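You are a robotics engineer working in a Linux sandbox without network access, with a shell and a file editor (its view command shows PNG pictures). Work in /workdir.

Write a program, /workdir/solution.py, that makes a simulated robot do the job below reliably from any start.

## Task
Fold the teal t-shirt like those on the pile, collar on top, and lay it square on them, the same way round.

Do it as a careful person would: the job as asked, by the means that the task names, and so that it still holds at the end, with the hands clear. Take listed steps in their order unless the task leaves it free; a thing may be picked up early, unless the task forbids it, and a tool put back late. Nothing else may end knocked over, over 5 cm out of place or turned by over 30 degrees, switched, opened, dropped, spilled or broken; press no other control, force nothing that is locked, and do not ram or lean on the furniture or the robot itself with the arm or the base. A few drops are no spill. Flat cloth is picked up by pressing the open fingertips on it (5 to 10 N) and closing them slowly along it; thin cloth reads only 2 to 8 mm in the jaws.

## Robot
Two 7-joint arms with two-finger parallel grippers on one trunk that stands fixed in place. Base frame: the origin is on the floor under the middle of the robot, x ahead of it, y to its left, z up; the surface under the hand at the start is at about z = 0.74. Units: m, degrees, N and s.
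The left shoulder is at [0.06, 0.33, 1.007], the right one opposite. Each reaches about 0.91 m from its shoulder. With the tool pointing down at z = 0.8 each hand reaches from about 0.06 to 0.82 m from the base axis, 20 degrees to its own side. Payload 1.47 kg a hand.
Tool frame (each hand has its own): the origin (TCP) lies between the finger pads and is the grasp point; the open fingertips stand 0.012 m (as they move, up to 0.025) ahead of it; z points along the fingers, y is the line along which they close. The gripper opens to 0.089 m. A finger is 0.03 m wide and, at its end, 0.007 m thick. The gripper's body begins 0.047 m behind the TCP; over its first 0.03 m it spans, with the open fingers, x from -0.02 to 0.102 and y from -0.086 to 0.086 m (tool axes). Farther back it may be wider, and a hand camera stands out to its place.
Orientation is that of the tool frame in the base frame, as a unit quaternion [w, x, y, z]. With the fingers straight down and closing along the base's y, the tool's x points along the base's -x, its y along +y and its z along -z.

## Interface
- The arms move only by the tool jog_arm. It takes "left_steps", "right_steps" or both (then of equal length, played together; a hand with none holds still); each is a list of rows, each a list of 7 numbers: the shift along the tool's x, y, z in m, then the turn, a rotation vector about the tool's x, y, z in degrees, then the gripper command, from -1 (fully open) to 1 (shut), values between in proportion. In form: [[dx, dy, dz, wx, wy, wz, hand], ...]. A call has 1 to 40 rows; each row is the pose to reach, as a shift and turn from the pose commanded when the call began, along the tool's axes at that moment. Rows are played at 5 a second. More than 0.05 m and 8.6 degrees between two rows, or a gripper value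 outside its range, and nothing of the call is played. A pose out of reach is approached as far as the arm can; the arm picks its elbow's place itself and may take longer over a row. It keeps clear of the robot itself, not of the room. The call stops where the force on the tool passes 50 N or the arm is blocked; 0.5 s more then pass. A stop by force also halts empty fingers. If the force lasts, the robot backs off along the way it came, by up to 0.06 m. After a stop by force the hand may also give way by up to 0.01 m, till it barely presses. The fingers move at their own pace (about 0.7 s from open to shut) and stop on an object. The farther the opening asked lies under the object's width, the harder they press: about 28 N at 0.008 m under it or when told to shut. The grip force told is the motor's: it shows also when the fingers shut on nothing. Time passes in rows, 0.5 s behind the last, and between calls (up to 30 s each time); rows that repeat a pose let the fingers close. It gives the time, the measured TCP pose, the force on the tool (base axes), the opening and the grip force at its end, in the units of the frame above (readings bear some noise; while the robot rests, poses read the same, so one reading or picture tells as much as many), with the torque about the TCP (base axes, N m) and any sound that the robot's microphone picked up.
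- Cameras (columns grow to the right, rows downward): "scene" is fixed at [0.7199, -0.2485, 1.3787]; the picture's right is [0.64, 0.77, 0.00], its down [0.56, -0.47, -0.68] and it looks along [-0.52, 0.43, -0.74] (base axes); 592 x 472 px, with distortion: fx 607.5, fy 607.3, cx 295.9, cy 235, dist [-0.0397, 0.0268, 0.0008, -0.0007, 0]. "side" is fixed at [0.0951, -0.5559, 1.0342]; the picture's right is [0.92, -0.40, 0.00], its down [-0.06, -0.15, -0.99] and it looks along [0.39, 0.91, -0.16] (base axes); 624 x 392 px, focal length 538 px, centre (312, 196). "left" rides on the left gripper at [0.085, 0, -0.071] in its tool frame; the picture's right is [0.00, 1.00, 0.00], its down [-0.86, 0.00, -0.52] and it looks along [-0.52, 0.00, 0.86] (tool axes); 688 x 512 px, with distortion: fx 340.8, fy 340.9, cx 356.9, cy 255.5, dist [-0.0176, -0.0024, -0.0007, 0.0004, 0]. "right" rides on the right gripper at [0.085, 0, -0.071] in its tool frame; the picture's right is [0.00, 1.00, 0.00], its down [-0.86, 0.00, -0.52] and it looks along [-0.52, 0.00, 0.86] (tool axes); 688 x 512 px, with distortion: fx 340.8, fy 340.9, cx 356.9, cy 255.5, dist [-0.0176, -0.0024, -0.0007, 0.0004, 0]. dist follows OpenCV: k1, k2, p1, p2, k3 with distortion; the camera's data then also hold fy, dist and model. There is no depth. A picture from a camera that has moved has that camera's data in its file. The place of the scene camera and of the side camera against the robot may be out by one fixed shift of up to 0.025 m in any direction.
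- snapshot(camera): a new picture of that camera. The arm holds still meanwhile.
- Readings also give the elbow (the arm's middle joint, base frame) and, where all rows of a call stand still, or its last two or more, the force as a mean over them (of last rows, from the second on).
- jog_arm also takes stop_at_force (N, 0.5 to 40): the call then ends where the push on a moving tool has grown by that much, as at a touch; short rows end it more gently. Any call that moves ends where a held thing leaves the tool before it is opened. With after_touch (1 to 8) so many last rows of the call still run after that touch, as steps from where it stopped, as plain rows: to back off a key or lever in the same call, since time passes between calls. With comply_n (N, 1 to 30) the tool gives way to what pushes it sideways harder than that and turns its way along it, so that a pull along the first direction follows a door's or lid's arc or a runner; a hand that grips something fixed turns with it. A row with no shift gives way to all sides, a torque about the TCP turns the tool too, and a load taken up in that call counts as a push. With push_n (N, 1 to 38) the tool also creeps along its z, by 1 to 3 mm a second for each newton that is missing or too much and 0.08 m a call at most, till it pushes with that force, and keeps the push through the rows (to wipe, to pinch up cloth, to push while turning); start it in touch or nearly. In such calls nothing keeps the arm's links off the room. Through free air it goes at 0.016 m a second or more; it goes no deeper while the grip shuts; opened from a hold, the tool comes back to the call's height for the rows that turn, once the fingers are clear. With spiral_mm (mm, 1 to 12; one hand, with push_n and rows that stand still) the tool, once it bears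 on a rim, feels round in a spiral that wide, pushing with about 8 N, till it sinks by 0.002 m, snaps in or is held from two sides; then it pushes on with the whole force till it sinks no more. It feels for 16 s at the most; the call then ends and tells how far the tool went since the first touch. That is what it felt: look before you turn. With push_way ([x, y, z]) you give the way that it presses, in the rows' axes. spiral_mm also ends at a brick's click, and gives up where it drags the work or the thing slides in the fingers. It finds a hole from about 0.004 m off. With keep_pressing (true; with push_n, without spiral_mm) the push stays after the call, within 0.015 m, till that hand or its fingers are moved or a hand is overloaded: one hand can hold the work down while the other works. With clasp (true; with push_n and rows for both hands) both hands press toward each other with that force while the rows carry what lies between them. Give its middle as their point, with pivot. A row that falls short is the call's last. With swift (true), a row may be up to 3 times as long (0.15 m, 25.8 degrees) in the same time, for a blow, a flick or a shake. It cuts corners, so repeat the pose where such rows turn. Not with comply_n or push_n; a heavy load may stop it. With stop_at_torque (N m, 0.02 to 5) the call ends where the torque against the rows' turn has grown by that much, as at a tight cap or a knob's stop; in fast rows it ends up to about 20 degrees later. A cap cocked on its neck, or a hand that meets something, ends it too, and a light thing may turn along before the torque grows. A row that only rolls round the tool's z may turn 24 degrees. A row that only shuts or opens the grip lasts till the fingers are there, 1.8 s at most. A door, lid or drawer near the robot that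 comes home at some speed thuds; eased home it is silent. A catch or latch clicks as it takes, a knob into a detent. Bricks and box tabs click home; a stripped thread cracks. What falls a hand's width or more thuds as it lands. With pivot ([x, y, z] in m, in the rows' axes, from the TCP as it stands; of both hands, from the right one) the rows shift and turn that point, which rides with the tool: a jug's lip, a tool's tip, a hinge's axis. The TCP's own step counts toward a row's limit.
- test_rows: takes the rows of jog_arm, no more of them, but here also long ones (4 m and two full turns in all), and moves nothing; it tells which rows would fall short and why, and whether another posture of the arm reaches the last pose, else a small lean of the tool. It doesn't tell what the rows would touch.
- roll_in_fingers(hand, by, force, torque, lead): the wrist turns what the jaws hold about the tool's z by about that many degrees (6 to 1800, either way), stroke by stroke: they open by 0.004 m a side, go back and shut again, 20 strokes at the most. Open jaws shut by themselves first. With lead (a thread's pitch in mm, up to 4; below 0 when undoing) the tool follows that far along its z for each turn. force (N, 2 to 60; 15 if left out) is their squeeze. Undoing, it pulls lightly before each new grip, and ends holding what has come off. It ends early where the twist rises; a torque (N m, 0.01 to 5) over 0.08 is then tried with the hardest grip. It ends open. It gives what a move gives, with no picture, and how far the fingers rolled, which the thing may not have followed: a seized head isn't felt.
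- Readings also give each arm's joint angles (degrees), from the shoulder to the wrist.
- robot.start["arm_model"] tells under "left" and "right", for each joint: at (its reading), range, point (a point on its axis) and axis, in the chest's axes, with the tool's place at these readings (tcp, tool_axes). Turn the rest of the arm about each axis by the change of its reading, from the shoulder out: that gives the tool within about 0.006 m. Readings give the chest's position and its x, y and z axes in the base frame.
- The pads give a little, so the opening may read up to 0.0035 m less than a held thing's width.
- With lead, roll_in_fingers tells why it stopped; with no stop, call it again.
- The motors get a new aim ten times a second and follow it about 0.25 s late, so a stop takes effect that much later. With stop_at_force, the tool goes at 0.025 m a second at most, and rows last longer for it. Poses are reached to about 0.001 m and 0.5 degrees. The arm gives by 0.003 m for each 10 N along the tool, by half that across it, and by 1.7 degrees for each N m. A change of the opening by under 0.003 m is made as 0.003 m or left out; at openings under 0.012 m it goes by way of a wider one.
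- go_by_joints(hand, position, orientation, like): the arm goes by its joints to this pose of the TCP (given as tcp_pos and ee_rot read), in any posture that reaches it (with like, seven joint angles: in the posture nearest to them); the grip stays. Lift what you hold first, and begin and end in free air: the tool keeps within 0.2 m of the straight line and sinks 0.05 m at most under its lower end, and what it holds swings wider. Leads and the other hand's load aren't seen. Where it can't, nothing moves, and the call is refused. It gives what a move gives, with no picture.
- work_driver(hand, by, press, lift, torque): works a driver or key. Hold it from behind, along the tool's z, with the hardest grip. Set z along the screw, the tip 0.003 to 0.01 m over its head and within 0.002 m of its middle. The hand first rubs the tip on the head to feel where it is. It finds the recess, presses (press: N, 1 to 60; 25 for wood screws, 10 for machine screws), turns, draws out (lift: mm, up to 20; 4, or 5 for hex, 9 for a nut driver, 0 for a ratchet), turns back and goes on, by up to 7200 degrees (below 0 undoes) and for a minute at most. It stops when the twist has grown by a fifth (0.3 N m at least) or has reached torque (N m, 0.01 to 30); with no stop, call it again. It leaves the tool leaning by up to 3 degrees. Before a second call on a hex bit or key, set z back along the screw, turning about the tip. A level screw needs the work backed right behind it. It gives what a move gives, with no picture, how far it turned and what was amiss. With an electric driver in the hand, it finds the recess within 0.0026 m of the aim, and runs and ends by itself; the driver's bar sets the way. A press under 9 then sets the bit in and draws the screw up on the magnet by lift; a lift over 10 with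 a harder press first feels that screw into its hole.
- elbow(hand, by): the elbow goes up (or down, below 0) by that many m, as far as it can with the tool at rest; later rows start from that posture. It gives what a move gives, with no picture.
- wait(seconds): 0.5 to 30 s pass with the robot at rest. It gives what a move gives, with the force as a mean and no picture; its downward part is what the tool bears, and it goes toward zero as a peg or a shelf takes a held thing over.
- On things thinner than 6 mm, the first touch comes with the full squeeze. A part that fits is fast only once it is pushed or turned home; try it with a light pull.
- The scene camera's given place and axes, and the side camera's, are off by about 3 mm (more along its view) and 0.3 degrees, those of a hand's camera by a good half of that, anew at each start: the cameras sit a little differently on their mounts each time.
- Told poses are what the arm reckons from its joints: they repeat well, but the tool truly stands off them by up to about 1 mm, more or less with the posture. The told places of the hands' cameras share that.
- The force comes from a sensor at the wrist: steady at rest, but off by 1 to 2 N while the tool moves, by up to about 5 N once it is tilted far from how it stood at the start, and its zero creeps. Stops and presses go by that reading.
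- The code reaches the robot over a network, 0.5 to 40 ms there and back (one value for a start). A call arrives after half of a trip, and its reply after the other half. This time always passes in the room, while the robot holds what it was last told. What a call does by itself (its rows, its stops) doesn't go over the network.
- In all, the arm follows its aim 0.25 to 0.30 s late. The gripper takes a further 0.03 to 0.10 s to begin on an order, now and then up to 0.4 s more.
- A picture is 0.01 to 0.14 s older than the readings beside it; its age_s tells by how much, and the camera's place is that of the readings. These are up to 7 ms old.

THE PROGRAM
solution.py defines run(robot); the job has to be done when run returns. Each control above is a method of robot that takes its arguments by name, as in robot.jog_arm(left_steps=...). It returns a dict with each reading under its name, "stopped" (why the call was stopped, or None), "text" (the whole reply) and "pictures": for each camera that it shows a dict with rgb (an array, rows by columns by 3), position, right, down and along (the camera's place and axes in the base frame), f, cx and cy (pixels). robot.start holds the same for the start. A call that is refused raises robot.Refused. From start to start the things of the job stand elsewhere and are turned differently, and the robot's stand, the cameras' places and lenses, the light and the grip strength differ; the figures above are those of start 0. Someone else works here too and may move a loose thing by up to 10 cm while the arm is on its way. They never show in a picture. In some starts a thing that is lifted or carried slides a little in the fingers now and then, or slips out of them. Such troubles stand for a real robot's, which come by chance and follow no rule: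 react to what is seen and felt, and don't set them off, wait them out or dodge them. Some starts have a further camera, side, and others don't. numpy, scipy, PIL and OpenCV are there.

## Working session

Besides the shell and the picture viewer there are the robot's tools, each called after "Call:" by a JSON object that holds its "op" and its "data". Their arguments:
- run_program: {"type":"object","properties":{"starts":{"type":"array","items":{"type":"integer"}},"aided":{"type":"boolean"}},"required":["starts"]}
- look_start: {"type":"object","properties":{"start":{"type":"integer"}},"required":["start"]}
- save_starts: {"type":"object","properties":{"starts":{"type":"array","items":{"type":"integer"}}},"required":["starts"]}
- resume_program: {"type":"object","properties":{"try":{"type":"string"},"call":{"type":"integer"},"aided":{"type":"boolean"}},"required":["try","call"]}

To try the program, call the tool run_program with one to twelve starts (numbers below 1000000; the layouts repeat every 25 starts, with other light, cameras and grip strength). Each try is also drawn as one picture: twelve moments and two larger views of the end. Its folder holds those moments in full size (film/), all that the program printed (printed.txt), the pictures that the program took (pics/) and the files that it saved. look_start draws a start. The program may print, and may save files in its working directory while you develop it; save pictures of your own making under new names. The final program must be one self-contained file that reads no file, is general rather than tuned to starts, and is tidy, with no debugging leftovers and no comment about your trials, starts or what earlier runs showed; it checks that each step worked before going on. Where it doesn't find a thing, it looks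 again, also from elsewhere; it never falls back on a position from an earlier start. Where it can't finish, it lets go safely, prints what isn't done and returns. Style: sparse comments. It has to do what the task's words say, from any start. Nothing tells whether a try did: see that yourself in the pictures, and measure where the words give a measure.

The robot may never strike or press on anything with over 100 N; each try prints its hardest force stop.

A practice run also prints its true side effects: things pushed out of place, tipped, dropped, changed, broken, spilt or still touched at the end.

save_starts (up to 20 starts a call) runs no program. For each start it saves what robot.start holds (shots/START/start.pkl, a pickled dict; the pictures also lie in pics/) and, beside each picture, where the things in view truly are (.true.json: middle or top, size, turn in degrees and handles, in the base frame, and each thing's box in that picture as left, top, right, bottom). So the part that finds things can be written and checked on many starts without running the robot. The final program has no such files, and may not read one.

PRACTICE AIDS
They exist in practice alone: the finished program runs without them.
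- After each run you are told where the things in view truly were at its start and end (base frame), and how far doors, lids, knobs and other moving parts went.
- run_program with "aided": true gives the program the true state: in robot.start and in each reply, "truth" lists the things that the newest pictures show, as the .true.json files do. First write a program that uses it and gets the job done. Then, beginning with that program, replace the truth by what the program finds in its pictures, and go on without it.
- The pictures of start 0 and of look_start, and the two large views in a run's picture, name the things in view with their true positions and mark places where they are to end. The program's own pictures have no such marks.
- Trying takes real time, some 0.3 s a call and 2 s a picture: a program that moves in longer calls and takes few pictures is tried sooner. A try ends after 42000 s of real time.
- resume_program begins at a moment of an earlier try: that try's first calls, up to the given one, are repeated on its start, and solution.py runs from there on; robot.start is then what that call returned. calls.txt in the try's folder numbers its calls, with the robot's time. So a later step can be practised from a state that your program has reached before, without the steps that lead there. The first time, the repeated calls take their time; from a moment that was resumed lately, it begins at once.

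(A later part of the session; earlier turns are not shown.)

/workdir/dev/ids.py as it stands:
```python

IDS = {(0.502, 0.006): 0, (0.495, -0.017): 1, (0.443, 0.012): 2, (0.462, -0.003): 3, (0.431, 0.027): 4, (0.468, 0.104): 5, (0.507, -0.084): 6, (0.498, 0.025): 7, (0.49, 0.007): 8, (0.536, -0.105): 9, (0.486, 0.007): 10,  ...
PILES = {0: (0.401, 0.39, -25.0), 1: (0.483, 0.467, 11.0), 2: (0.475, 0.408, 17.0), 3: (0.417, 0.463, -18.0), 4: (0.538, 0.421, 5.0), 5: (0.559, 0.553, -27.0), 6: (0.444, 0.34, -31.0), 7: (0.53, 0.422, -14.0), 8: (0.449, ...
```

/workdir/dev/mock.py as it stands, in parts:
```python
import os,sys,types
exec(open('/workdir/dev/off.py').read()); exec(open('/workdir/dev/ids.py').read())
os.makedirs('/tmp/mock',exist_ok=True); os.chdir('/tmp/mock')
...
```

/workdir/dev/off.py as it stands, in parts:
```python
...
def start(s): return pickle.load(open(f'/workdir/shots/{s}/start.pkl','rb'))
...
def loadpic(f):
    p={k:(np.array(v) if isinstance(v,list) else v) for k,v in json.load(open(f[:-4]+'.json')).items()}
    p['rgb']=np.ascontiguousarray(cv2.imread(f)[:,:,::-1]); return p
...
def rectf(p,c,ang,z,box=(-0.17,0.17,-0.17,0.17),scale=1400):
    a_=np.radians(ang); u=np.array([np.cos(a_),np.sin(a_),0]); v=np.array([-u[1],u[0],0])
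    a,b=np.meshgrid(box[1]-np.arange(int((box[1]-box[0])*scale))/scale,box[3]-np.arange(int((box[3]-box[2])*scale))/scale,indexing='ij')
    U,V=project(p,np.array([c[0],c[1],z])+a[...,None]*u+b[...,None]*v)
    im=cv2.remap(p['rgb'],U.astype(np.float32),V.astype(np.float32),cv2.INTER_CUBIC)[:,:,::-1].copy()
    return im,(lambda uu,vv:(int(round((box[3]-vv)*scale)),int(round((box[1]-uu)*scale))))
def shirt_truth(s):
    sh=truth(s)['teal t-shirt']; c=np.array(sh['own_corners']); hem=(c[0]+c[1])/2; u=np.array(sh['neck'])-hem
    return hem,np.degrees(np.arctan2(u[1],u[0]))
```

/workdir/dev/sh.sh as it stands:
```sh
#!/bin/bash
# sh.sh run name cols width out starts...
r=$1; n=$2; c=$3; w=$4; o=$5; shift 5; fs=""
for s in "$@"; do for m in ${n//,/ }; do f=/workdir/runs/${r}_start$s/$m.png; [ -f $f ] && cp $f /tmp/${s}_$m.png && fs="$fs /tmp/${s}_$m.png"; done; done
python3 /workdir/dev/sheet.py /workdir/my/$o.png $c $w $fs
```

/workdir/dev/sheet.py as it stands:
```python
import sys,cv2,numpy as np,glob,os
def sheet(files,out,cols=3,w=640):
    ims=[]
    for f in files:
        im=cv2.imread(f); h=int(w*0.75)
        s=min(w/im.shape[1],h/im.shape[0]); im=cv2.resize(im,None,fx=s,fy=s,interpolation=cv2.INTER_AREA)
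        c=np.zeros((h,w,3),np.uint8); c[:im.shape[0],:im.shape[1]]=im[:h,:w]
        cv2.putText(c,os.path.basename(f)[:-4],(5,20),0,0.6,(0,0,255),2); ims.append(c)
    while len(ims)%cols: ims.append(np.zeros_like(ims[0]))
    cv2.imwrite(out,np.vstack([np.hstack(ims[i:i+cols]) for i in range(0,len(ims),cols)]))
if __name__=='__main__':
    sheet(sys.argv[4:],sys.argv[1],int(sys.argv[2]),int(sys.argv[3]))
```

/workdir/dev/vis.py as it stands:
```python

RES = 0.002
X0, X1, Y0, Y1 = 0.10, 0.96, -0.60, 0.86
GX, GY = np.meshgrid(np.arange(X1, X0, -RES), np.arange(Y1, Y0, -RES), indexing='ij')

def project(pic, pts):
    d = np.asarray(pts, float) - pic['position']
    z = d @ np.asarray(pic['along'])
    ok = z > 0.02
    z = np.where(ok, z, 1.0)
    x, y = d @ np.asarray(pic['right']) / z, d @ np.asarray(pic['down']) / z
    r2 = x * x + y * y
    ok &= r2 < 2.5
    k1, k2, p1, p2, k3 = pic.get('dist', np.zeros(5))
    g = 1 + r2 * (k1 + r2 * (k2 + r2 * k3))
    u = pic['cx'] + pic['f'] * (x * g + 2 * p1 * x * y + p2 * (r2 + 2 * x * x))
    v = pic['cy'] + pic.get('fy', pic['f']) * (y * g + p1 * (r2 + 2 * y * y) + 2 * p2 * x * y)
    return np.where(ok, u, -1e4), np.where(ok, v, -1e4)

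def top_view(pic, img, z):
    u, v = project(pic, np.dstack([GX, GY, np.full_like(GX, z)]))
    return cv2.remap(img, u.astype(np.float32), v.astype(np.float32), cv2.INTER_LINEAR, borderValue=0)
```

```bash
cd /workdir; cat > dev/res.py <<'E'
exec(open('/workdir/dev/off.py').read()); exec(open('/workdir/dev/ids.py').read())
import re
PILES[12]=(0.584,0.358,19.0)
run=sys.argv[1]; starts=[int(s) for s in sys.argv[2:]]; ims=[]
for s in starts:
    d=f'/workdir/runs/{run}_start{s}'; t=open(d+'/log.txt').read()
    px,py,pa=PILES[s%25]; a=np.radians(pa); M=np.array([[np.cos(a),np.sin(a)],[-np.sin(a),np.cos(a)]])
    m=re.findall(r'truth end (.*)',t)
    ops=re.findall(r'^(pinched|carry).*?o(0\.\d+) .*?o(0\.\d+)',t,re.M)
    print(s,t.split('\n')[0],re.findall(r'tilt.*?\] (\(.*?\))',t),' '.join('%.1f/%.1f'%(float(l)*1e3,float(r)*1e3) for _,l,r in ops[-5:]))
    if not m: continue
    T=json.loads(m[-1]); L=lambda P:np.round((np.array(P)[...,:2]-[px,py])@M.T*1000).astype(int).tolist()
    print('    corners',L(T['corners']),'own',L(T['own_corners']),'neck',L(T['neck']),'top',T['top_z'])
    im,px_=rectf(loadpic(d+'/end_left.png'),(px,py),pa,0.795,(-0.16,0.16,-0.14,0.14),1480)
    cv2.rectangle(im,px_(0.1145,0.0945),px_(-0.1145,-0.0945),(0,0,255),1)
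    for c in L(T['corners']): cv2.circle(im,px_(c[0]/1e3,c[1]/1e3),3,(255,0,255),-1)
    for c in L(T['own_corners']): cv2.circle(im,px_(c[0]/1e3,c[1]/1e3),3,(0,255,255),-1)
    cv2.putText(im,str(s),(5,20),0,0.7,(0,0,255),2); ims.append(im)
while len(ims)%4: ims.append(ims[0]*0)
cv2.imwrite('/workdir/my/res.png',np.vstack([np.hstack(ims[i:i+4]) for i in range(0,len(ims),4)]))
E
python3 dev/res.py 013 0 2 3 4 6 7 9 11 12 18 20 21
```

```text
0 variant {'CREASE_V': (0.09, 0.076)} ['(25 0)'] 7.6/6.4 7.3/5.9 6.7/4.8 6.7/4.8 6.7/4.8
    corners [[75, -120], [80, 111], [-105, 76], [-97, -78]] own [[83, 73], [49, -82], [82, -16], [22, -76]] neck [99, -1] top 0.825
2 variant {'CREASE_V': (0.087, 0.087)} ['(55 0)'] 7.9/7.3 7.6/6.9 7.6/6.9 7.3/6.9 7.6/6.9
    corners [[-106, -81], [85, -110], [88, 102], [-109, 84]] own [[66, 33], [98, -36], [66, 23], [54, -27]] neck [104, 4] top 0.817
3 variant {'LAY': [(0.1, 0.25, 1, 20, 15), (0.1, 0.195, 1, 20, 15), (0.035, 0.165, 0.7, 20, 15), (-0.025, 0.115, 0.4, 20, 15), (-0.07, 0.05, 0.2, 15, 15), (-0.085, 0.02, 0, 12, 15)]} ['(25 0)'] 7.6/7.6 7.6/7.3 7.3/7.3 7.3/7.3 7.3/7.3
    corners [[92, -95], [96, 87], [-112, 78], [-105, -81]] own [[78, 33], [91, -49], [20, 11], [29, -51]] neck [101, -10] top 0.819
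4 variant {'W3': 0.078, 'SLACK': 0.003} ['(65 0)'] 8.8/7.5 8.5/7.5 8.2/7.1 8.2/6.8 8.2/6.8
    corners [[-105, -81], [85, -99], [89, 93], [-115, 72]] own [[80, 76], [75, -76], [37, 36], [31, -48]] neck [98, -5] top 0.822
6 variant {'GRIP_V': (0.045, 0.045)} ['(25 0)'] 7.2/7.2 7.2/7.2 7.2/6.8 6.8/6.4 7.2/6.4
    corners [[92, -102], [94, 90], [-104, 78], [-105, -77]] own [[87, 49], [83, -59], [35, 22], [46, -44]] neck [107, -8] top 0.816
7 variant {'W3': 0.06} ['(40 0)'] 8.5/6.5 7.9/6.5 7.6/6.5 7.6/5.9 7.6/5.9
    corners [[91, -105], [84, 117], [-107, 70], [-102, -78]] own [[90, 49], [93, -23], [60, 22], [77, -12]] neck [105, 1] top 0.819
9 variant {'LAY_STEP': 0.045} ['(25 0)'] 8.0/7.6 8.0/7.2 7.6/6.8 7.6/6.8 7.6/4.4
    corners [[-119, -61], [76, -121], [90, 91], [-110, 85]] own [[78, 46], [53, -79], [78, -3], [28, -47]] neck [100, -4] top 0.82
11 variant {'W3': 0.078} ['(65 0.0070)'] 8.1/7.5 8.1/7.2 7.5/7.2 7.5/7.2 7.5/7.2
    corners [[93, -93], [90, 93], [-111, 87], [-109, -77]] own [[65, 38], [85, -77], [29, 16], [34, -29]] neck [97, 4] top 0.817
12 variant {'CREASE_V': (0.092, 0.083)} ['(65 0.0070)'] 8.1/7.2 8.1/6.9 8.1/6.9 7.5/6.9 7.5/6.9
    corners [[-108, -76], [89, -101], [82, 110], [-110, 79]] own [[74, 65], [77, -43], [50, 21], [63, -8]] neck [106, 6] top 0.821
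18 variant {'W3': 0.078, 'GRIP_V': (0.048, 0.048)} ['(70 0.0210)'] 4.4/3.9 8.7/7.6 8.0/7.1 8.0/7.1 8.0/6.9
20 variant {'CREASE_V': (0.087, 0.087), 'LAY': [(0.1, 0.25, 1, 20, 15), (0.1, 0.195, 1, 20, 15), (0.035, 0.165, 0.7, 20, 15), (-0.025, 0.115, 0.4, 20, 15), (-0.07, 0.05, 0.2, 15, 15), (-0.085, 0.02, 0, 12, 15)]} ['(70 0.0140)'] 8.7/6.4 8.4/6.4 8.1/5.9 8.1/5.9 8.1/5.6
    corners [[-113, -76], [80, -95], [80, 92], [-113, 90]] own [[56, 64], [73, -50], [34, -2], [40, -19]] neck [94, -7] top 0.829
21 variant {} ['(55 0)'] 7.3/7.5 6.8/7.3 6.8/6.8 6.8/6.8 6.8/6.8
    corners [[-104, -83], [83, -107], [89, 101], [-109, 84]] own [[82, 53], [98, -65], [41, 34], [47, -30]] neck [102, -7] top 0.819
```

View /workdir/my/res.png

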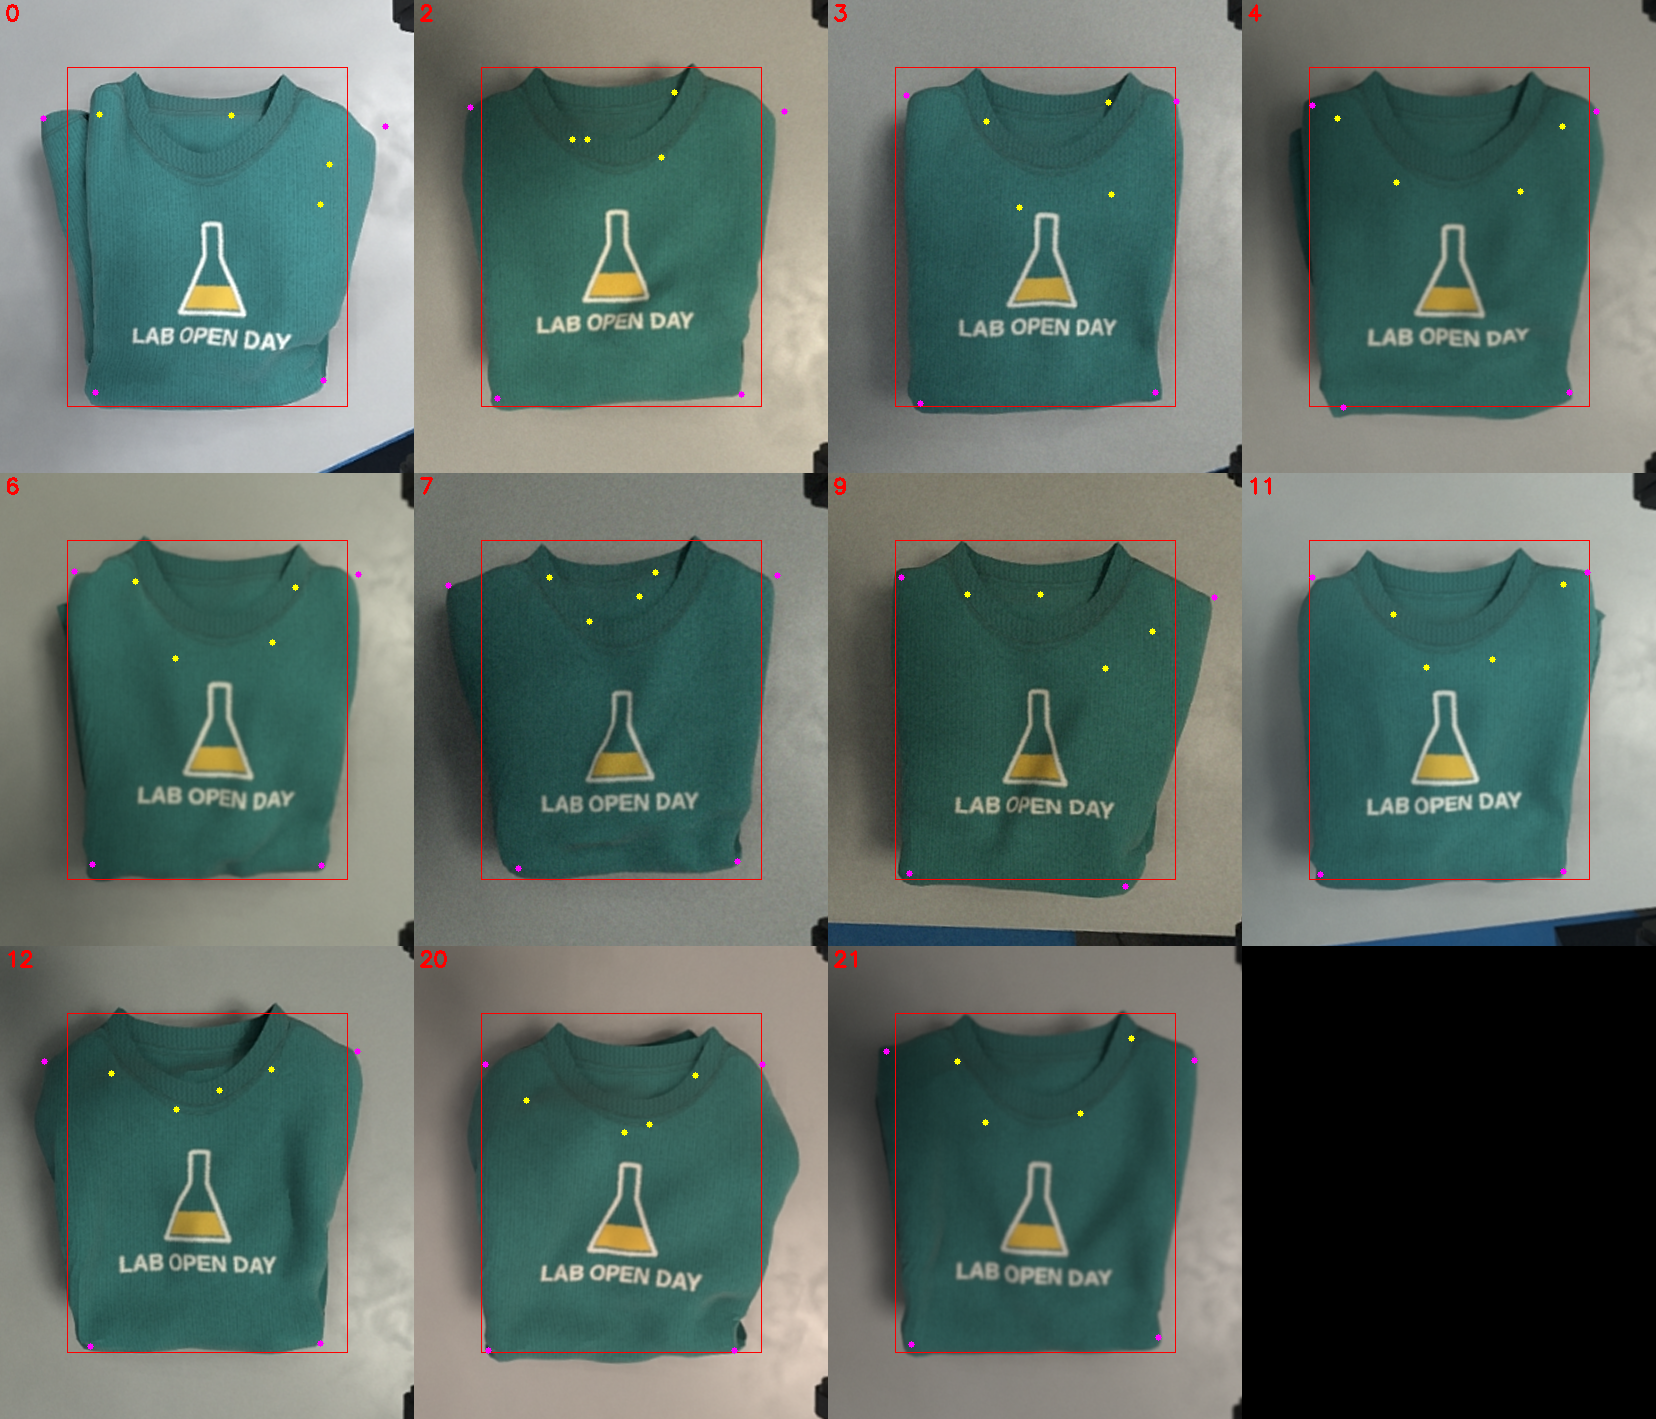

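```bash
cd /workdir; cat > /tmp/t3.py <<'E'
import re,json,sys,numpy as np
run=sys.argv[1]
for s in map(int,sys.argv[2:]):
    t=open(f'/workdir/runs/{run}_start{s}/log.txt').read()
    f,x,y,a,j=re.findall(r'recognise.*?\(\(\S+ (\d) F\((\S+) (\S+) \S+ ([-0-9.]+)\)\).*\n\s+truth recognise (.*)',t)[2]
    T=json.loads(j); a=np.radians(float(a)); M=np.array([[np.cos(a),np.sin(a)],[-np.sin(a),np.cos(a)]]); o=np.array([float(x),float(y)])
    L=lambda P:np.round((np.array(P)[...,:2]-o)@M.T*1000).astype(int).tolist()
    print(s,'strip',L(T['corners']),'own',L(T['own_corners']), re.findall(r'grips.*?\] (\(.*?\)\)\))',t))
    for tag in ('hang','mid','over'):
        m=re.search(r'pic %s.*?\| \((.*?)\).*?\| \((.*?)\).*\n\s+truth %s (.*)'%(tag,tag),t)
        if not m: continue
        l,r=[np.array(q.split(),float) for q in m.groups()[:2]]; T=json.loads(m.group(3))
        v=(l-r)[:2]; ang=np.arctan2(v[1],v[0]); v=v/np.linalg.norm(v); u=np.array([v[1],-v[0]]); c=(l+r)/2
        H=lambda P:np.round(np.c_[(np.array(P)[:,:2]-c[:2])@np.array([u,v]).T,np.array(P)[:,2]-c[2]]*1000).astype(int).tolist()
        print('   ',tag,sorted(H(T['corners']),key=lambda p:p[1]),'own',H(T['own_corners']),'neck',H([T['neck']]))
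E
python3 /tmp/t3.py 013 0 2 3 4 6 7 9 11 12 20 21; dev/sh.sh 013 over_left,over_right 6 330 a1 0 2 3 4 6 7 9 11 12 20 21
```

```text
0 strip [[416, -76], [423, 75], [2, 90], [-1, -92]] own [[-9, 28], [-6, -27], [329, 77], [331, -32]] ['(((0.0531 0.0000) (-0.0496 0.0058)))']
    hang [[56, -92, -185], [-51, -56, -202], [43, 57, -190], [-45, 93, -200]] own [[-19, 68, -222], [-8, -40, -221], [1, 35, -172], [18, -51, -121]] neck [[19, -7, -206]]
    mid [[51, -110, -176], [-40, -70, -204], [56, 58, -198], [-33, 94, -203]] own [[-1, 72, -223], [-6, -62, -222], [9, -2, -194], [29, -64, -126]] neck [[28, -3, -205]]
    over [[71, -101, -175], [-24, -72, -208], [52, 65, -171], [-26, 86, -201]] own [[12, 74, -222], [10, -65, -223], [26, -8, -196], [34, -67, -124]] neck [[39, 0, -203]]
2 strip [[425, -78], [442, 66], [-1, 85], [5, -96]] own [[-3, 21], [5, -30], [343, 68], [340, -40]] ['(((0.0539 0.0000) (-0.0489 0.0038)))']
    hang [[39, -89, -204], [-30, -69, -202], [-30, 90, -205], [41, 91, -206]] own [[-27, 36, -210], [-4, -24, -211], [-5, 41, -170], [20, -37, -157]] neck [[26, 7, -219]]
    mid [[53, -89, -200], [-22, -73, -202], [-15, 90, -206], [52, 92, -203]] own [[-8, 37, -212], [5, -31, -212], [4, 35, -173], [26, -33, -159]] neck [[38, 8, -217]]
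    over [[81, -94, -180], [1, -80, -197], [-16, 91, -201], [43, 97, -184]] own [[-1, 36, -207], [25, -34, -207], [6, 18, -171], [38, -27, -155]] neck [[46, 2, -208]]
3 strip [[423, -83], [424, 73], [1, 87], [1, -89]] own [[-4, 34], [-1, -20], [325, 65], [330, -43]] ['(((0.0536 0.0000) (-0.0494 0.0069)))']
    hang [[52, -73, -204], [-38, -70, -207], [46, 77, -202], [-30, 78, -206]] own [[-14, 42, -213], [-8, -39, -221], [-28, 21, -156], [14, -41, -132]] neck [[24, 0, -216]]
    mid [[54, -81, -199], [-29, -72, -207], [61, 77, -198], [-13, 84, -163]] own [[0, 42, -213], [3, -44, -221], [-16, 15, -159], [26, -43, -136]] neck [[34, 0, -214]]
    over [[64, -79, -197], [-18, -71, -210], [67, 79, -195], [-4, 85, -162]] own [[8, 43, -212], [14, -43, -222], [-9, 16, -160], [32, -41, -135]] neck [[42, 2, -212]]
4 strip [[424, -84], [421, 80], [3, 91], [3, -95]] own [[-3, 34], [-1, -34], [339, 75], [334, -38]] ['(((0.0519 0.0000) (-0.0481 0.0062)))']
    hang [[46, -74, -201], [-56, -52, -191], [57, 79, -194], [-40, 100, -191]] own [[-17, 62, -208], [-20, -51, -212], [-15, 39, -153], [14, -34, -127]] neck [[22, 6, -210]]
    mid [[56, -71, -200], [-45, -53, -195], [66, 81, -189], [-27, 104, -190]] own [[0, 71, -208], [-10, -53, -215], [-8, 43, -155], [20, -34, -130]] neck [[30, 12, -209]]
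    over [[93, -75, -174], [-14, -72, -188], [69, 79, -187], [-27, 98, -189]] own [[6, 71, -206], [29, -64, -207], [5, 27, -154], [44, -40, -125]] neck [[52, -5, -197]]
6 strip [[418, -84], [422, 70], [0, 90], [-3, -91]] own [[-3, 37], [-7, -35], [320, 58], [334, -47]] ['(((0.0428 0.0000) (-0.0387 0.0060)))']
    hang [[46, -81, -181], [-24, -68, -210], [56, 68, -187], [-30, 94, -201]] own [[1, 52, -209], [9, -41, -220], [-4, 29, -156], [27, -36, -147]] neck [[52, -8, -208]]
    mid [[-26, -71, -210], [63, -70, -193], [39, 84, -163], [-27, 95, -200]] own [[3, 53, -209], [8, -43, -221], [-5, 25, -159], [27, -37, -148]] neck [[42, -8, -210]]
    over [[62, -79, -178], [-18, -72, -211], [45, 85, -160], [-21, 93, -200]] own [[10, 51, -208], [15, -43, -221], [1, 25, -159], [31, -37, -147]] neck [[43, -7, -209]]
7 strip [[423, -73], [425, 80], [4, 92], [-2, -83]] own [[0, 23], [-4, -17], [339, 69], [341, -43]] ['(((0.0537 0.0000) (-0.0503 0.0060)))']
    hang [[43, -82, -201], [-41, -63, -204], [51, 91, -200], [-29, 99, -205]] own [[-17, 42, -216], [-8, -19, -215], [-5, 36, -173], [7, -16, -182]] neck [[19, 10, -220]]
    mid [[54, -87, -196], [-24, -71, -206], [61, 94, -195], [-28, 101, -204]] own [[-3, 49, -219], [6, -21, -216], [4, 34, -174], [17, -11, -185]] neck [[31, 10, -219]]
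    over [[74, -86, -188], [3, -77, -207], [64, 97, -192], [-22, 99, -202]] own [[7, 52, -217], [17, -25, -215], [8, 26, -174], [24, -8, -184]] neck [[41, 8, -215]]
9 strip [[427, -81], [419, 80], [5, 93], [3, -88]] own [[0, 38], [1, -21], [328, 61], [342, -43]] ['(((0.0529 0.0000) (-0.0485 0.0051)))']
    hang [[70, -84, -193], [-48, -48, -198], [-33, 81, -204], [34, 90, -189]] own [[-12, 46, -213], [-20, -46, -214], [2, 33, -181], [21, -46, -143]] neck [[33, -2, -216]]
    mid [[69, -84, -193], [-52, -47, -197], [38, 91, -188], [-19, 91, -205]] own [[-4, 50, -213], [-16, -57, -217], [1, 18, -192], [23, -43, -145]] neck [[25, 1, -217]]
    over [[75, -81, -192], [-25, -64, -211], [-20, 84, -204], [45, 92, -196]] own [[6, 48, -213], [-13, -59, -219], [8, 7, -196], [29, -39, -145]] neck [[24, 5, -216]]
11 strip [[423, -84], [417, 84], [4, 90], [4, -99]] own [[1, 54], [3, -48], [337, 65], [334, -35]] ['(((0.0537 0.0000) (-0.0489 0.0061)))']
    hang [[-38, -77, -199], [47, -76, -203], [-46, 55, -189], [51, 88, -192]] own [[-8, 39, -198], [0, -70, -211], [-23, 29, -155], [22, -25, -134]] neck [[24, 9, -212]]
    mid [[57, -75, -200], [-32, -74, -198], [-8, 82, -63], [61, 85, -189]] own [[-2, 40, -199], [8, -72, -210], [-20, 24, -156], [26, -26, -135]] neck [[30, 9, -209]]
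    over [[14, -97, -191], [88, -82, -176], [-11, 85, -191], [45, 94, -171]] own [[-2, 43, -195], [39, -68, -201], [-2, 18, -147], [47, -29, -124]] neck [[52, -3, -197]]
12 strip [[428, -76], [427, 78], [5, 91], [6, -94]] own [[2, 36], [-2, -30], [324, 68], [343, -42]] ['(((0.0534 0.0000) (-0.0489 0.0054)))']
    hang [[70, -73, -197], [-39, -53, -196], [57, 103, -193], [-39, 108, -189]] own [[-14, 63, -203], [7, -24, -212], [-4, 43, -165], [26, -13, -168]] neck [[50, 10, -214]]
    mid [[64, -79, -197], [-37, -57, -195], [-39, 102, -189], [53, 106, -193]] own [[-6, 63, -204], [6, -29, -213], [-3, 40, -165], [25, -11, -169]] neck [[45, 13, -214]]
    over [[86, -89, -174], [-8, -76, -189], [-46, 96, -183], [52, 105, -174]] own [[-5, 64, -201], [26, -37, -206], [8, 22, -160], [34, -6, -166]] neck [[53, 5, -202]]
20 strip [[412, -92], [421, 85], [5, 103], [-3, -86]] own [[-2, 44], [0, -29], [340, 56], [338, -40]] ['(((0.0527 0.0000) (-0.0491 0.0057)))']
    hang [[48, -86, -196], [-42, -49, -205], [-67, 84, -178], [73, 90, -192]] own [[-21, 74, -203], [3, -26, -216], [5, 23, -174], [20, -10, -159]] neck [[36, 12, -213]]
    mid [[56, -87, -194], [-32, -58, -196], [-73, 73, -174], [58, 102, -191]] own [[-11, 75, -205], [9, -30, -217], [9, 20, -175], [22, -8, -160]] neck [[42, 13, -212]]
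    over [[88, -97, -167], [-2, -73, -201], [-63, 75, -173], [44, 108, -184]] own [[-1, 76, -200], [31, -31, -209], [25, 9, -162], [38, -6, -154]] neck [[52, 1, -198]]
21 strip [[423, -82], [422, 80], [0, 90], [2, -92]] own [[-2, 31], [7, -45], [334, 67], [339, -51]] ['(((0.0527 0.0000) (-0.0483 0.0058)))']
    hang [[43, -85, -203], [-35, -81, -202], [41, 93, -190], [-38, 101, -198]] own [[-12, 55, -210], [-2, -60, -215], [-16, 35, -159], [19, -33, -151]] neck [[32, 2, -217]]
    mid [[58, -85, -199], [-25, -85, -204], [53, 92, -188], [-28, 100, -201]] own [[-1, 56, -212], [6, -64, -216], [-8, 26, -162], [28, -30, -155]] neck [[44, 3, -215]]
    over [[5, -93, -199], [83, -87, -182], [47, 95, -182], [-31, 95, -196]] own [[2, 53, -208], [28, -66, -209], [0, 26, -152], [38, -26, -151]] neck [[54, -5, -205]]
```

View /workdir/my/a1.png

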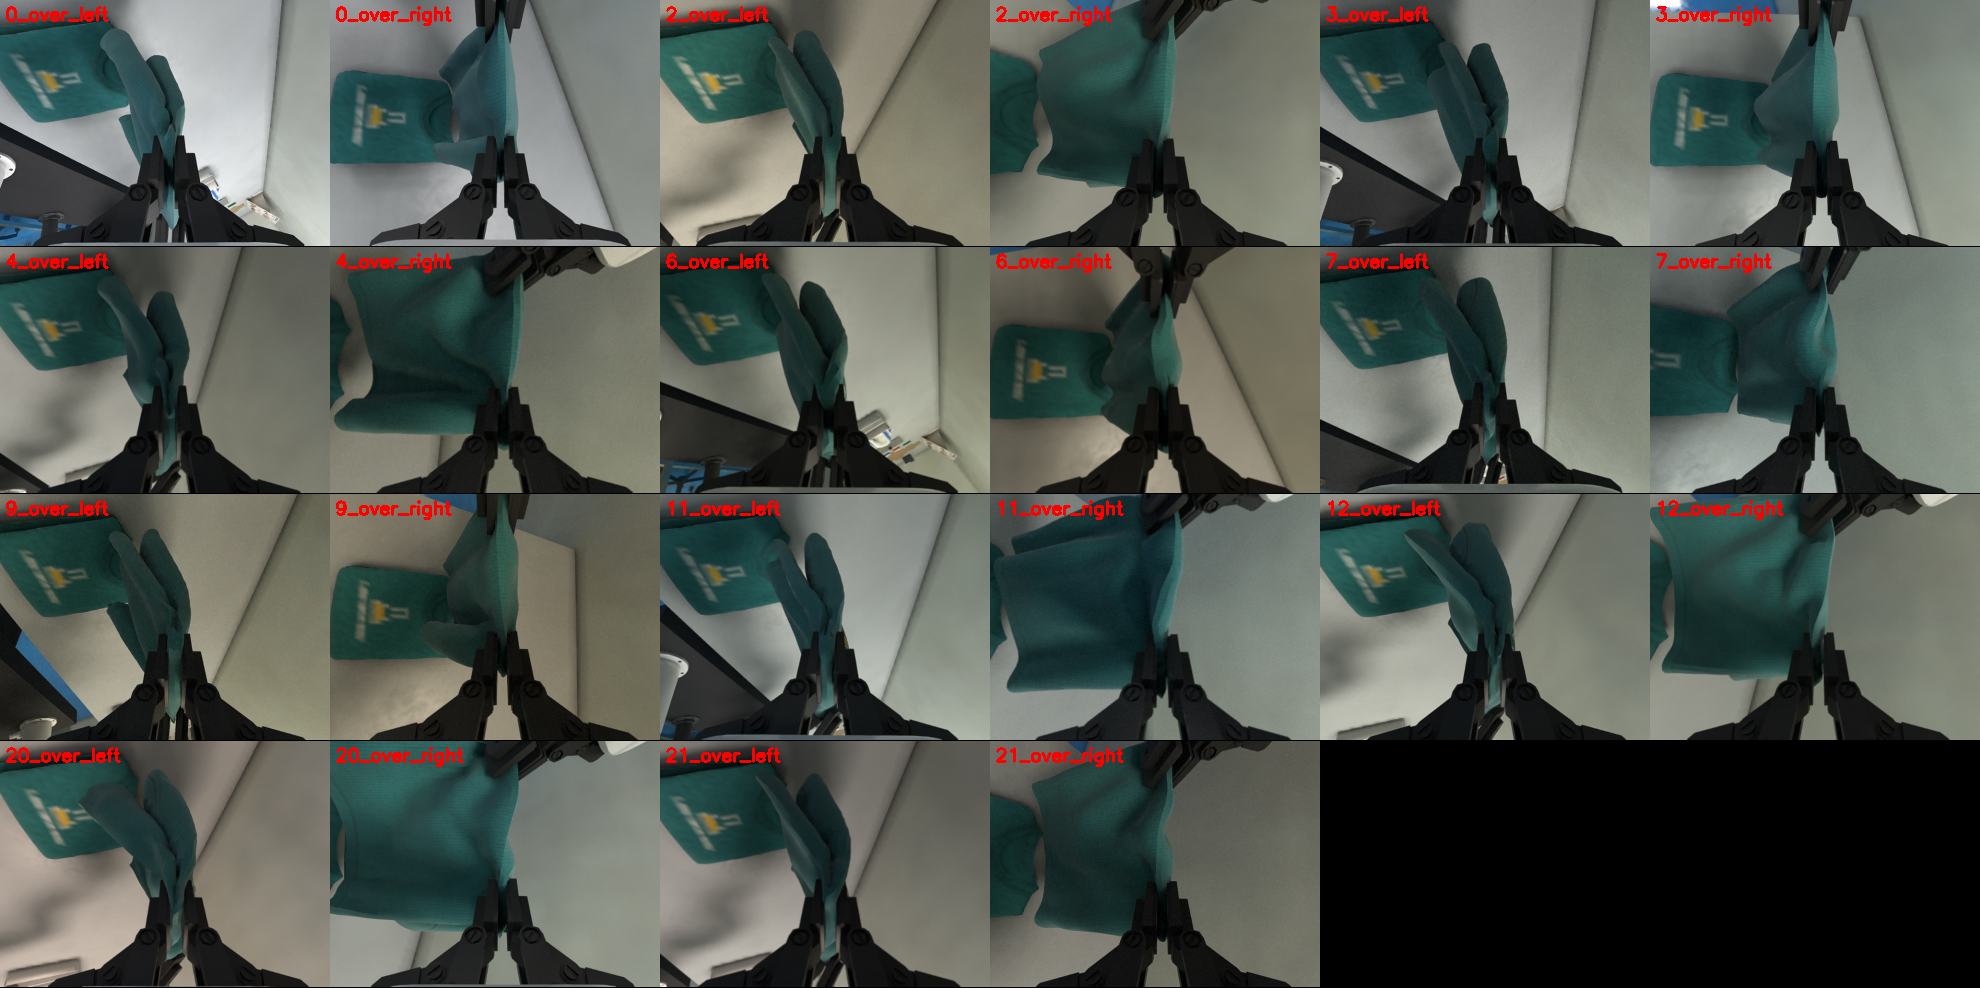

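```bash
cd /workdir; python3 /tmp/t3.py 013 18; python3 /tmp/t3.py 012 7; cat > /tmp/t4.py <<'E'
import numpy as np
exec(open('/workdir/dev/ids.py').read()); PILES[12]=(0.584,0.358,19.0)
got={0:25,2:55,3:25,4:65,6:25,7:40,9:25,11:'65+7',12:'65+7',18:'70+35',20:'70+14',21:55}
R=[]
for s,(x,y,a) in PILES.items():
    a=np.radians(a); u=np.array([np.cos(a),np.sin(a),0]); v=np.array([-u[1],u[0],0]); c=np.array([x,y,0.782])
    d=[np.linalg.norm(c+uu*u-0.05*v+[0,0,z]-[0.06,-0.33,1.007]) for uu,z in ((0.1,0.25),(0,0.1),(-0.085,0.02))]
    R.append((round(d[0],3),round(d[1],3),round(d[2],3),s,round(np.degrees(a)),got.get(s,'')))
for r in sorted(R): print(*r)
E
python3 /tmp/t4.py; dev/sh.sh 013 hang_side,mid_right 4 450 a1 0 2 3 4 6 7 9 11 12 20 21; ls runs/013_start*/hang_side.png
```

```text
18 strip [[427, -79], [422, 85], [3, 85], [4, -90]] own [[0, 33], [4, -25], [323, 61], [341, -42]] ['(((0.0461 0.0000) (-0.0410 0.0043)))']
    hang [[44, -79, -205], [-45, -62, -193], [-28, 84, -195], [46, 92, -200]] own [[-13, 43, -201], [-7, -26, -207], [7, 57, -161], [18, -36, -147]] neck [[29, 5, -215]]
    mid [[56, -78, -203], [-35, -62, -195], [-31, 85, -193], [54, 88, -198]] own [[-9, 43, -202], [2, -30, -209], [9, 48, -166], [25, -34, -145]] neck [[34, 6, -214]]
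7 strip [[415, -82], [442, 56], [-1, 86], [-3, -89]] own [[-2, 18], [-4, -32], [335, 71], [341, -27]] ['(((0.0526 0.0000) (-0.0497 0.0064)))']
    hang [[55, -77, -185], [-52, -46, -201], [-30, 83, -206], [47, 88, -198]] own [[-23, 30, -210], [-8, -28, -217], [-7, 39, -160], [12, -30, -163]] neck [[17, 6, -210]]
    mid [[65, -68, -184], [-39, -49, -204], [-24, 86, -205], [58, 94, -193]] own [[-11, 29, -210], [3, -29, -218], [2, 40, -161], [20, -28, -164]] neck [[26, 12, -209]]
    over [[74, -65, -180], [-25, -55, -206], [-17, 89, -203], [62, 99, -188]] own [[-9, 34, -208], [15, -28, -217], [6, 40, -159], [27, -25, -163]] neck [[33, 15, -206]]
0.727 0.733 0.757 6 -31 25
0.742 0.718 0.718 14 -15 
0.754 0.757 0.778 0 -25 25
0.761 0.713 0.69 9 2 25
0.835 0.81 0.806 22 -9 
0.838 0.829 0.84 3 -18 25
0.846 0.837 0.847 10 -23 
0.849 0.831 0.833 13 -20 
0.867 0.83 0.815 16 -8 
0.878 0.849 0.841 7 -14 40
0.879 0.819 0.782 23 5 
0.89 0.842 0.817 8 4 
0.891 0.823 0.778 2 17 55
0.892 0.825 0.783 19 20 
0.899 0.879 0.878 11 -7 65+7
0.901 0.837 0.797 21 11 55
0.902 0.873 0.865 17 -9 
0.905 0.852 0.822 15 3 
0.918 0.86 0.826 4 5 65
0.926 0.847 0.793 12 19 65+7
0.933 0.873 0.836 1 11 
0.936 0.86 0.809 20 19 70+14
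0.937 0.912 0.906 18 -10 70+35
0.942 0.869 0.82 24 25 
0.974 0.972 0.986 5 -27 
runs/013_start0/hang_side.png
runs/013_start11/hang_side.png
runs/013_start12/hang_side.png
runs/013_start18/hang_side.png
runs/013_start2/hang_side.png
runs/013_start20/hang_side.png
runs/013_start21/hang_side.png
runs/013_start3/hang_side.png
runs/013_start4/hang_side.png
runs/013_start6/hang_side.png
runs/013_start7/hang_side.png
runs/013_start9/hang_side.png
```

View /workdir/my/a1.png

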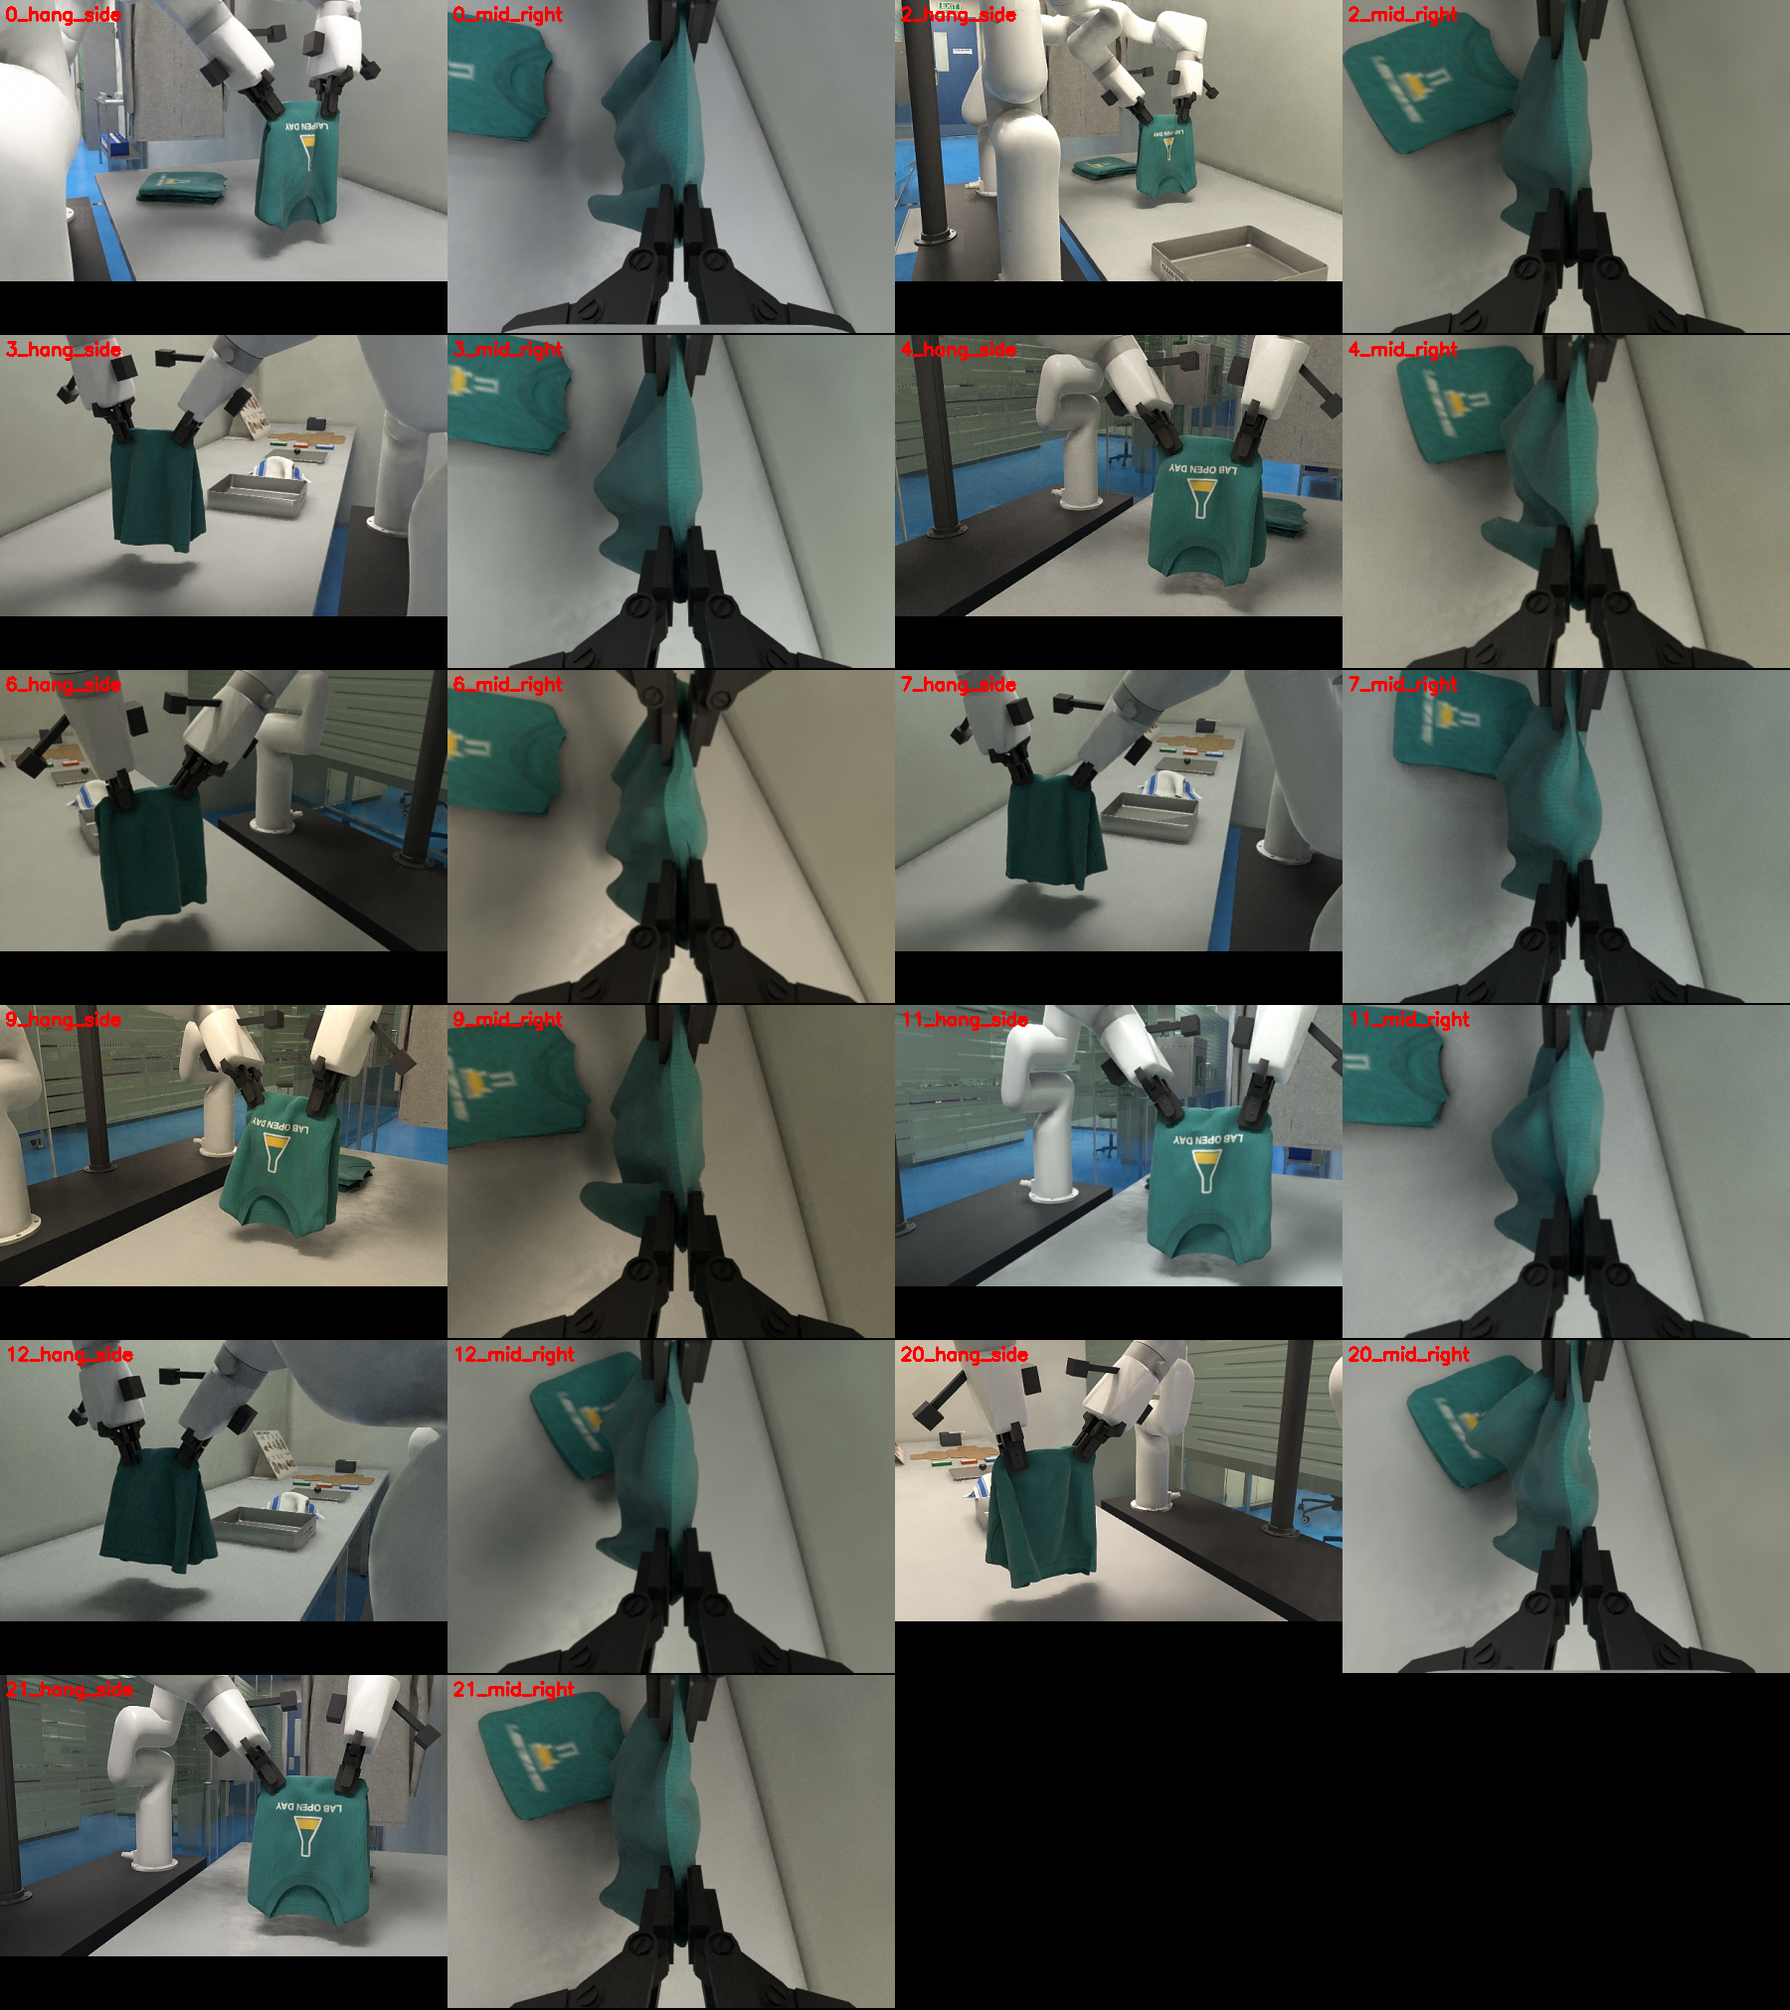

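```bash
cd /workdir; cat dev/kin.py | head -40; cat > /tmp/t5.py <<'E'
exec(open('/workdir/dev/off.py').read())
os.chdir('/tmp')
S={}; exec(open('/workdir/solution.py').read(),S); Frame=S['Frame']; tool=S['tool']
m=start(0)['arm_model']['right']; print(json.dumps(m,default=lambda x:np.asarray(x).tolist())[:1500])
E
python3 /tmp/t5.py
```

```text
exec(open('/workdir/dev/off.py').read()); exec(open('/workdir/dev/common.py').read()); exec(open('/workdir/dev/ids.py').read())
from scipy.optimize import least_squares
M=start(0)['arm_model']; CH=np.array([0,0,1.0072])
def fk(h,q):
    m=M[h]; R=Rot.identity(); t=np.zeros(3); pts=[]
    for a,p,q0,qi in zip(m['axis'],m['point'],m['at'],q):
        p=np.array(p); pts.append(R.apply(p)+t+CH)
        r=Rot.from_rotvec(np.radians(qi-q0)*np.array(a)/np.linalg.norm(a))
        t=R.apply(p-r.apply(p))+t; R=R*r
    return R.apply(m['tcp'])+t+CH, R*Rot.from_matrix(np.array(m['tool_axes']).T), pts
def ik(h,p,r,like,fix=None):
    like=np.array(like,float); lo,hi=np.array(M[h]['range']).T
    def f(q):
        P,R,_=fk(h,q); e=[(P-p)*1000,np.degrees((R*r.inv()).as_rotvec())*3,(q-like)*0.002]
        if fix: e.append([(q[fix[0]]-fix[1])])
        return np.concatenate(e)
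    s=least_squares(f,np.clip(like,lo+1,hi-1),bounds=(lo,hi)); return s.x,np.abs(s.fun[:6]).max()
def held(p, ang, yaw, lean, tilt, w=0.0):
    d, n = vec(ang), vec(ang + 90)
    r = Rot.from_rotvec(np.radians(np.cross(UP, tilt * n))) * Rot.from_rotvec(np.radians(np.cross(UP, lean * d))) * down(ang + yaw)
    return (np.array(p, float) - reach(w) * r.apply([0, 0, 1]), r, w)
{"at": [51.54, -18.13, -13.72, 116.38, -4.27, 81.32, -140.84], "range": [[-175.0, 175.0], [-116.0, 118.0], [-175.0, 175.0], [-3.0, 181.0], [-175.0, 175.0], [-95.0, 178.0], [-175.0, 175.0]], "point": [[0.06, -0.33, 0.0], [0.06, -0.33, 0.0], [0.0033, -0.4014, 0.2784], [0.0432, -0.3712, 0.2943], [0.3185, -0.1546, 0.3189], [0.3185, -0.1546, 0.3189], [0.3774, -0.1067, 0.2218]], "axis": [[0.0, 0.0, 1.0], [-0.7831, 0.622, 0.0], [-0.1936, -0.2437, 0.9503], [-0.6206, 0.7807, 0.0738], [0.7668, 0.6238, -0.1514], [-0.6311, 0.7757, 0.0002], [-0.0006, -0.0002, -1.0]], "slides": [false, false, false, false, false, false, false], "tcp": [0.3773, -0.1067, 0.072], "tool_axes": [[-1.0, 0.0006, 0.0006], [0.0006, 1.0, -0.0002], [-0.0006, -0.0002, -1.0]]}
```

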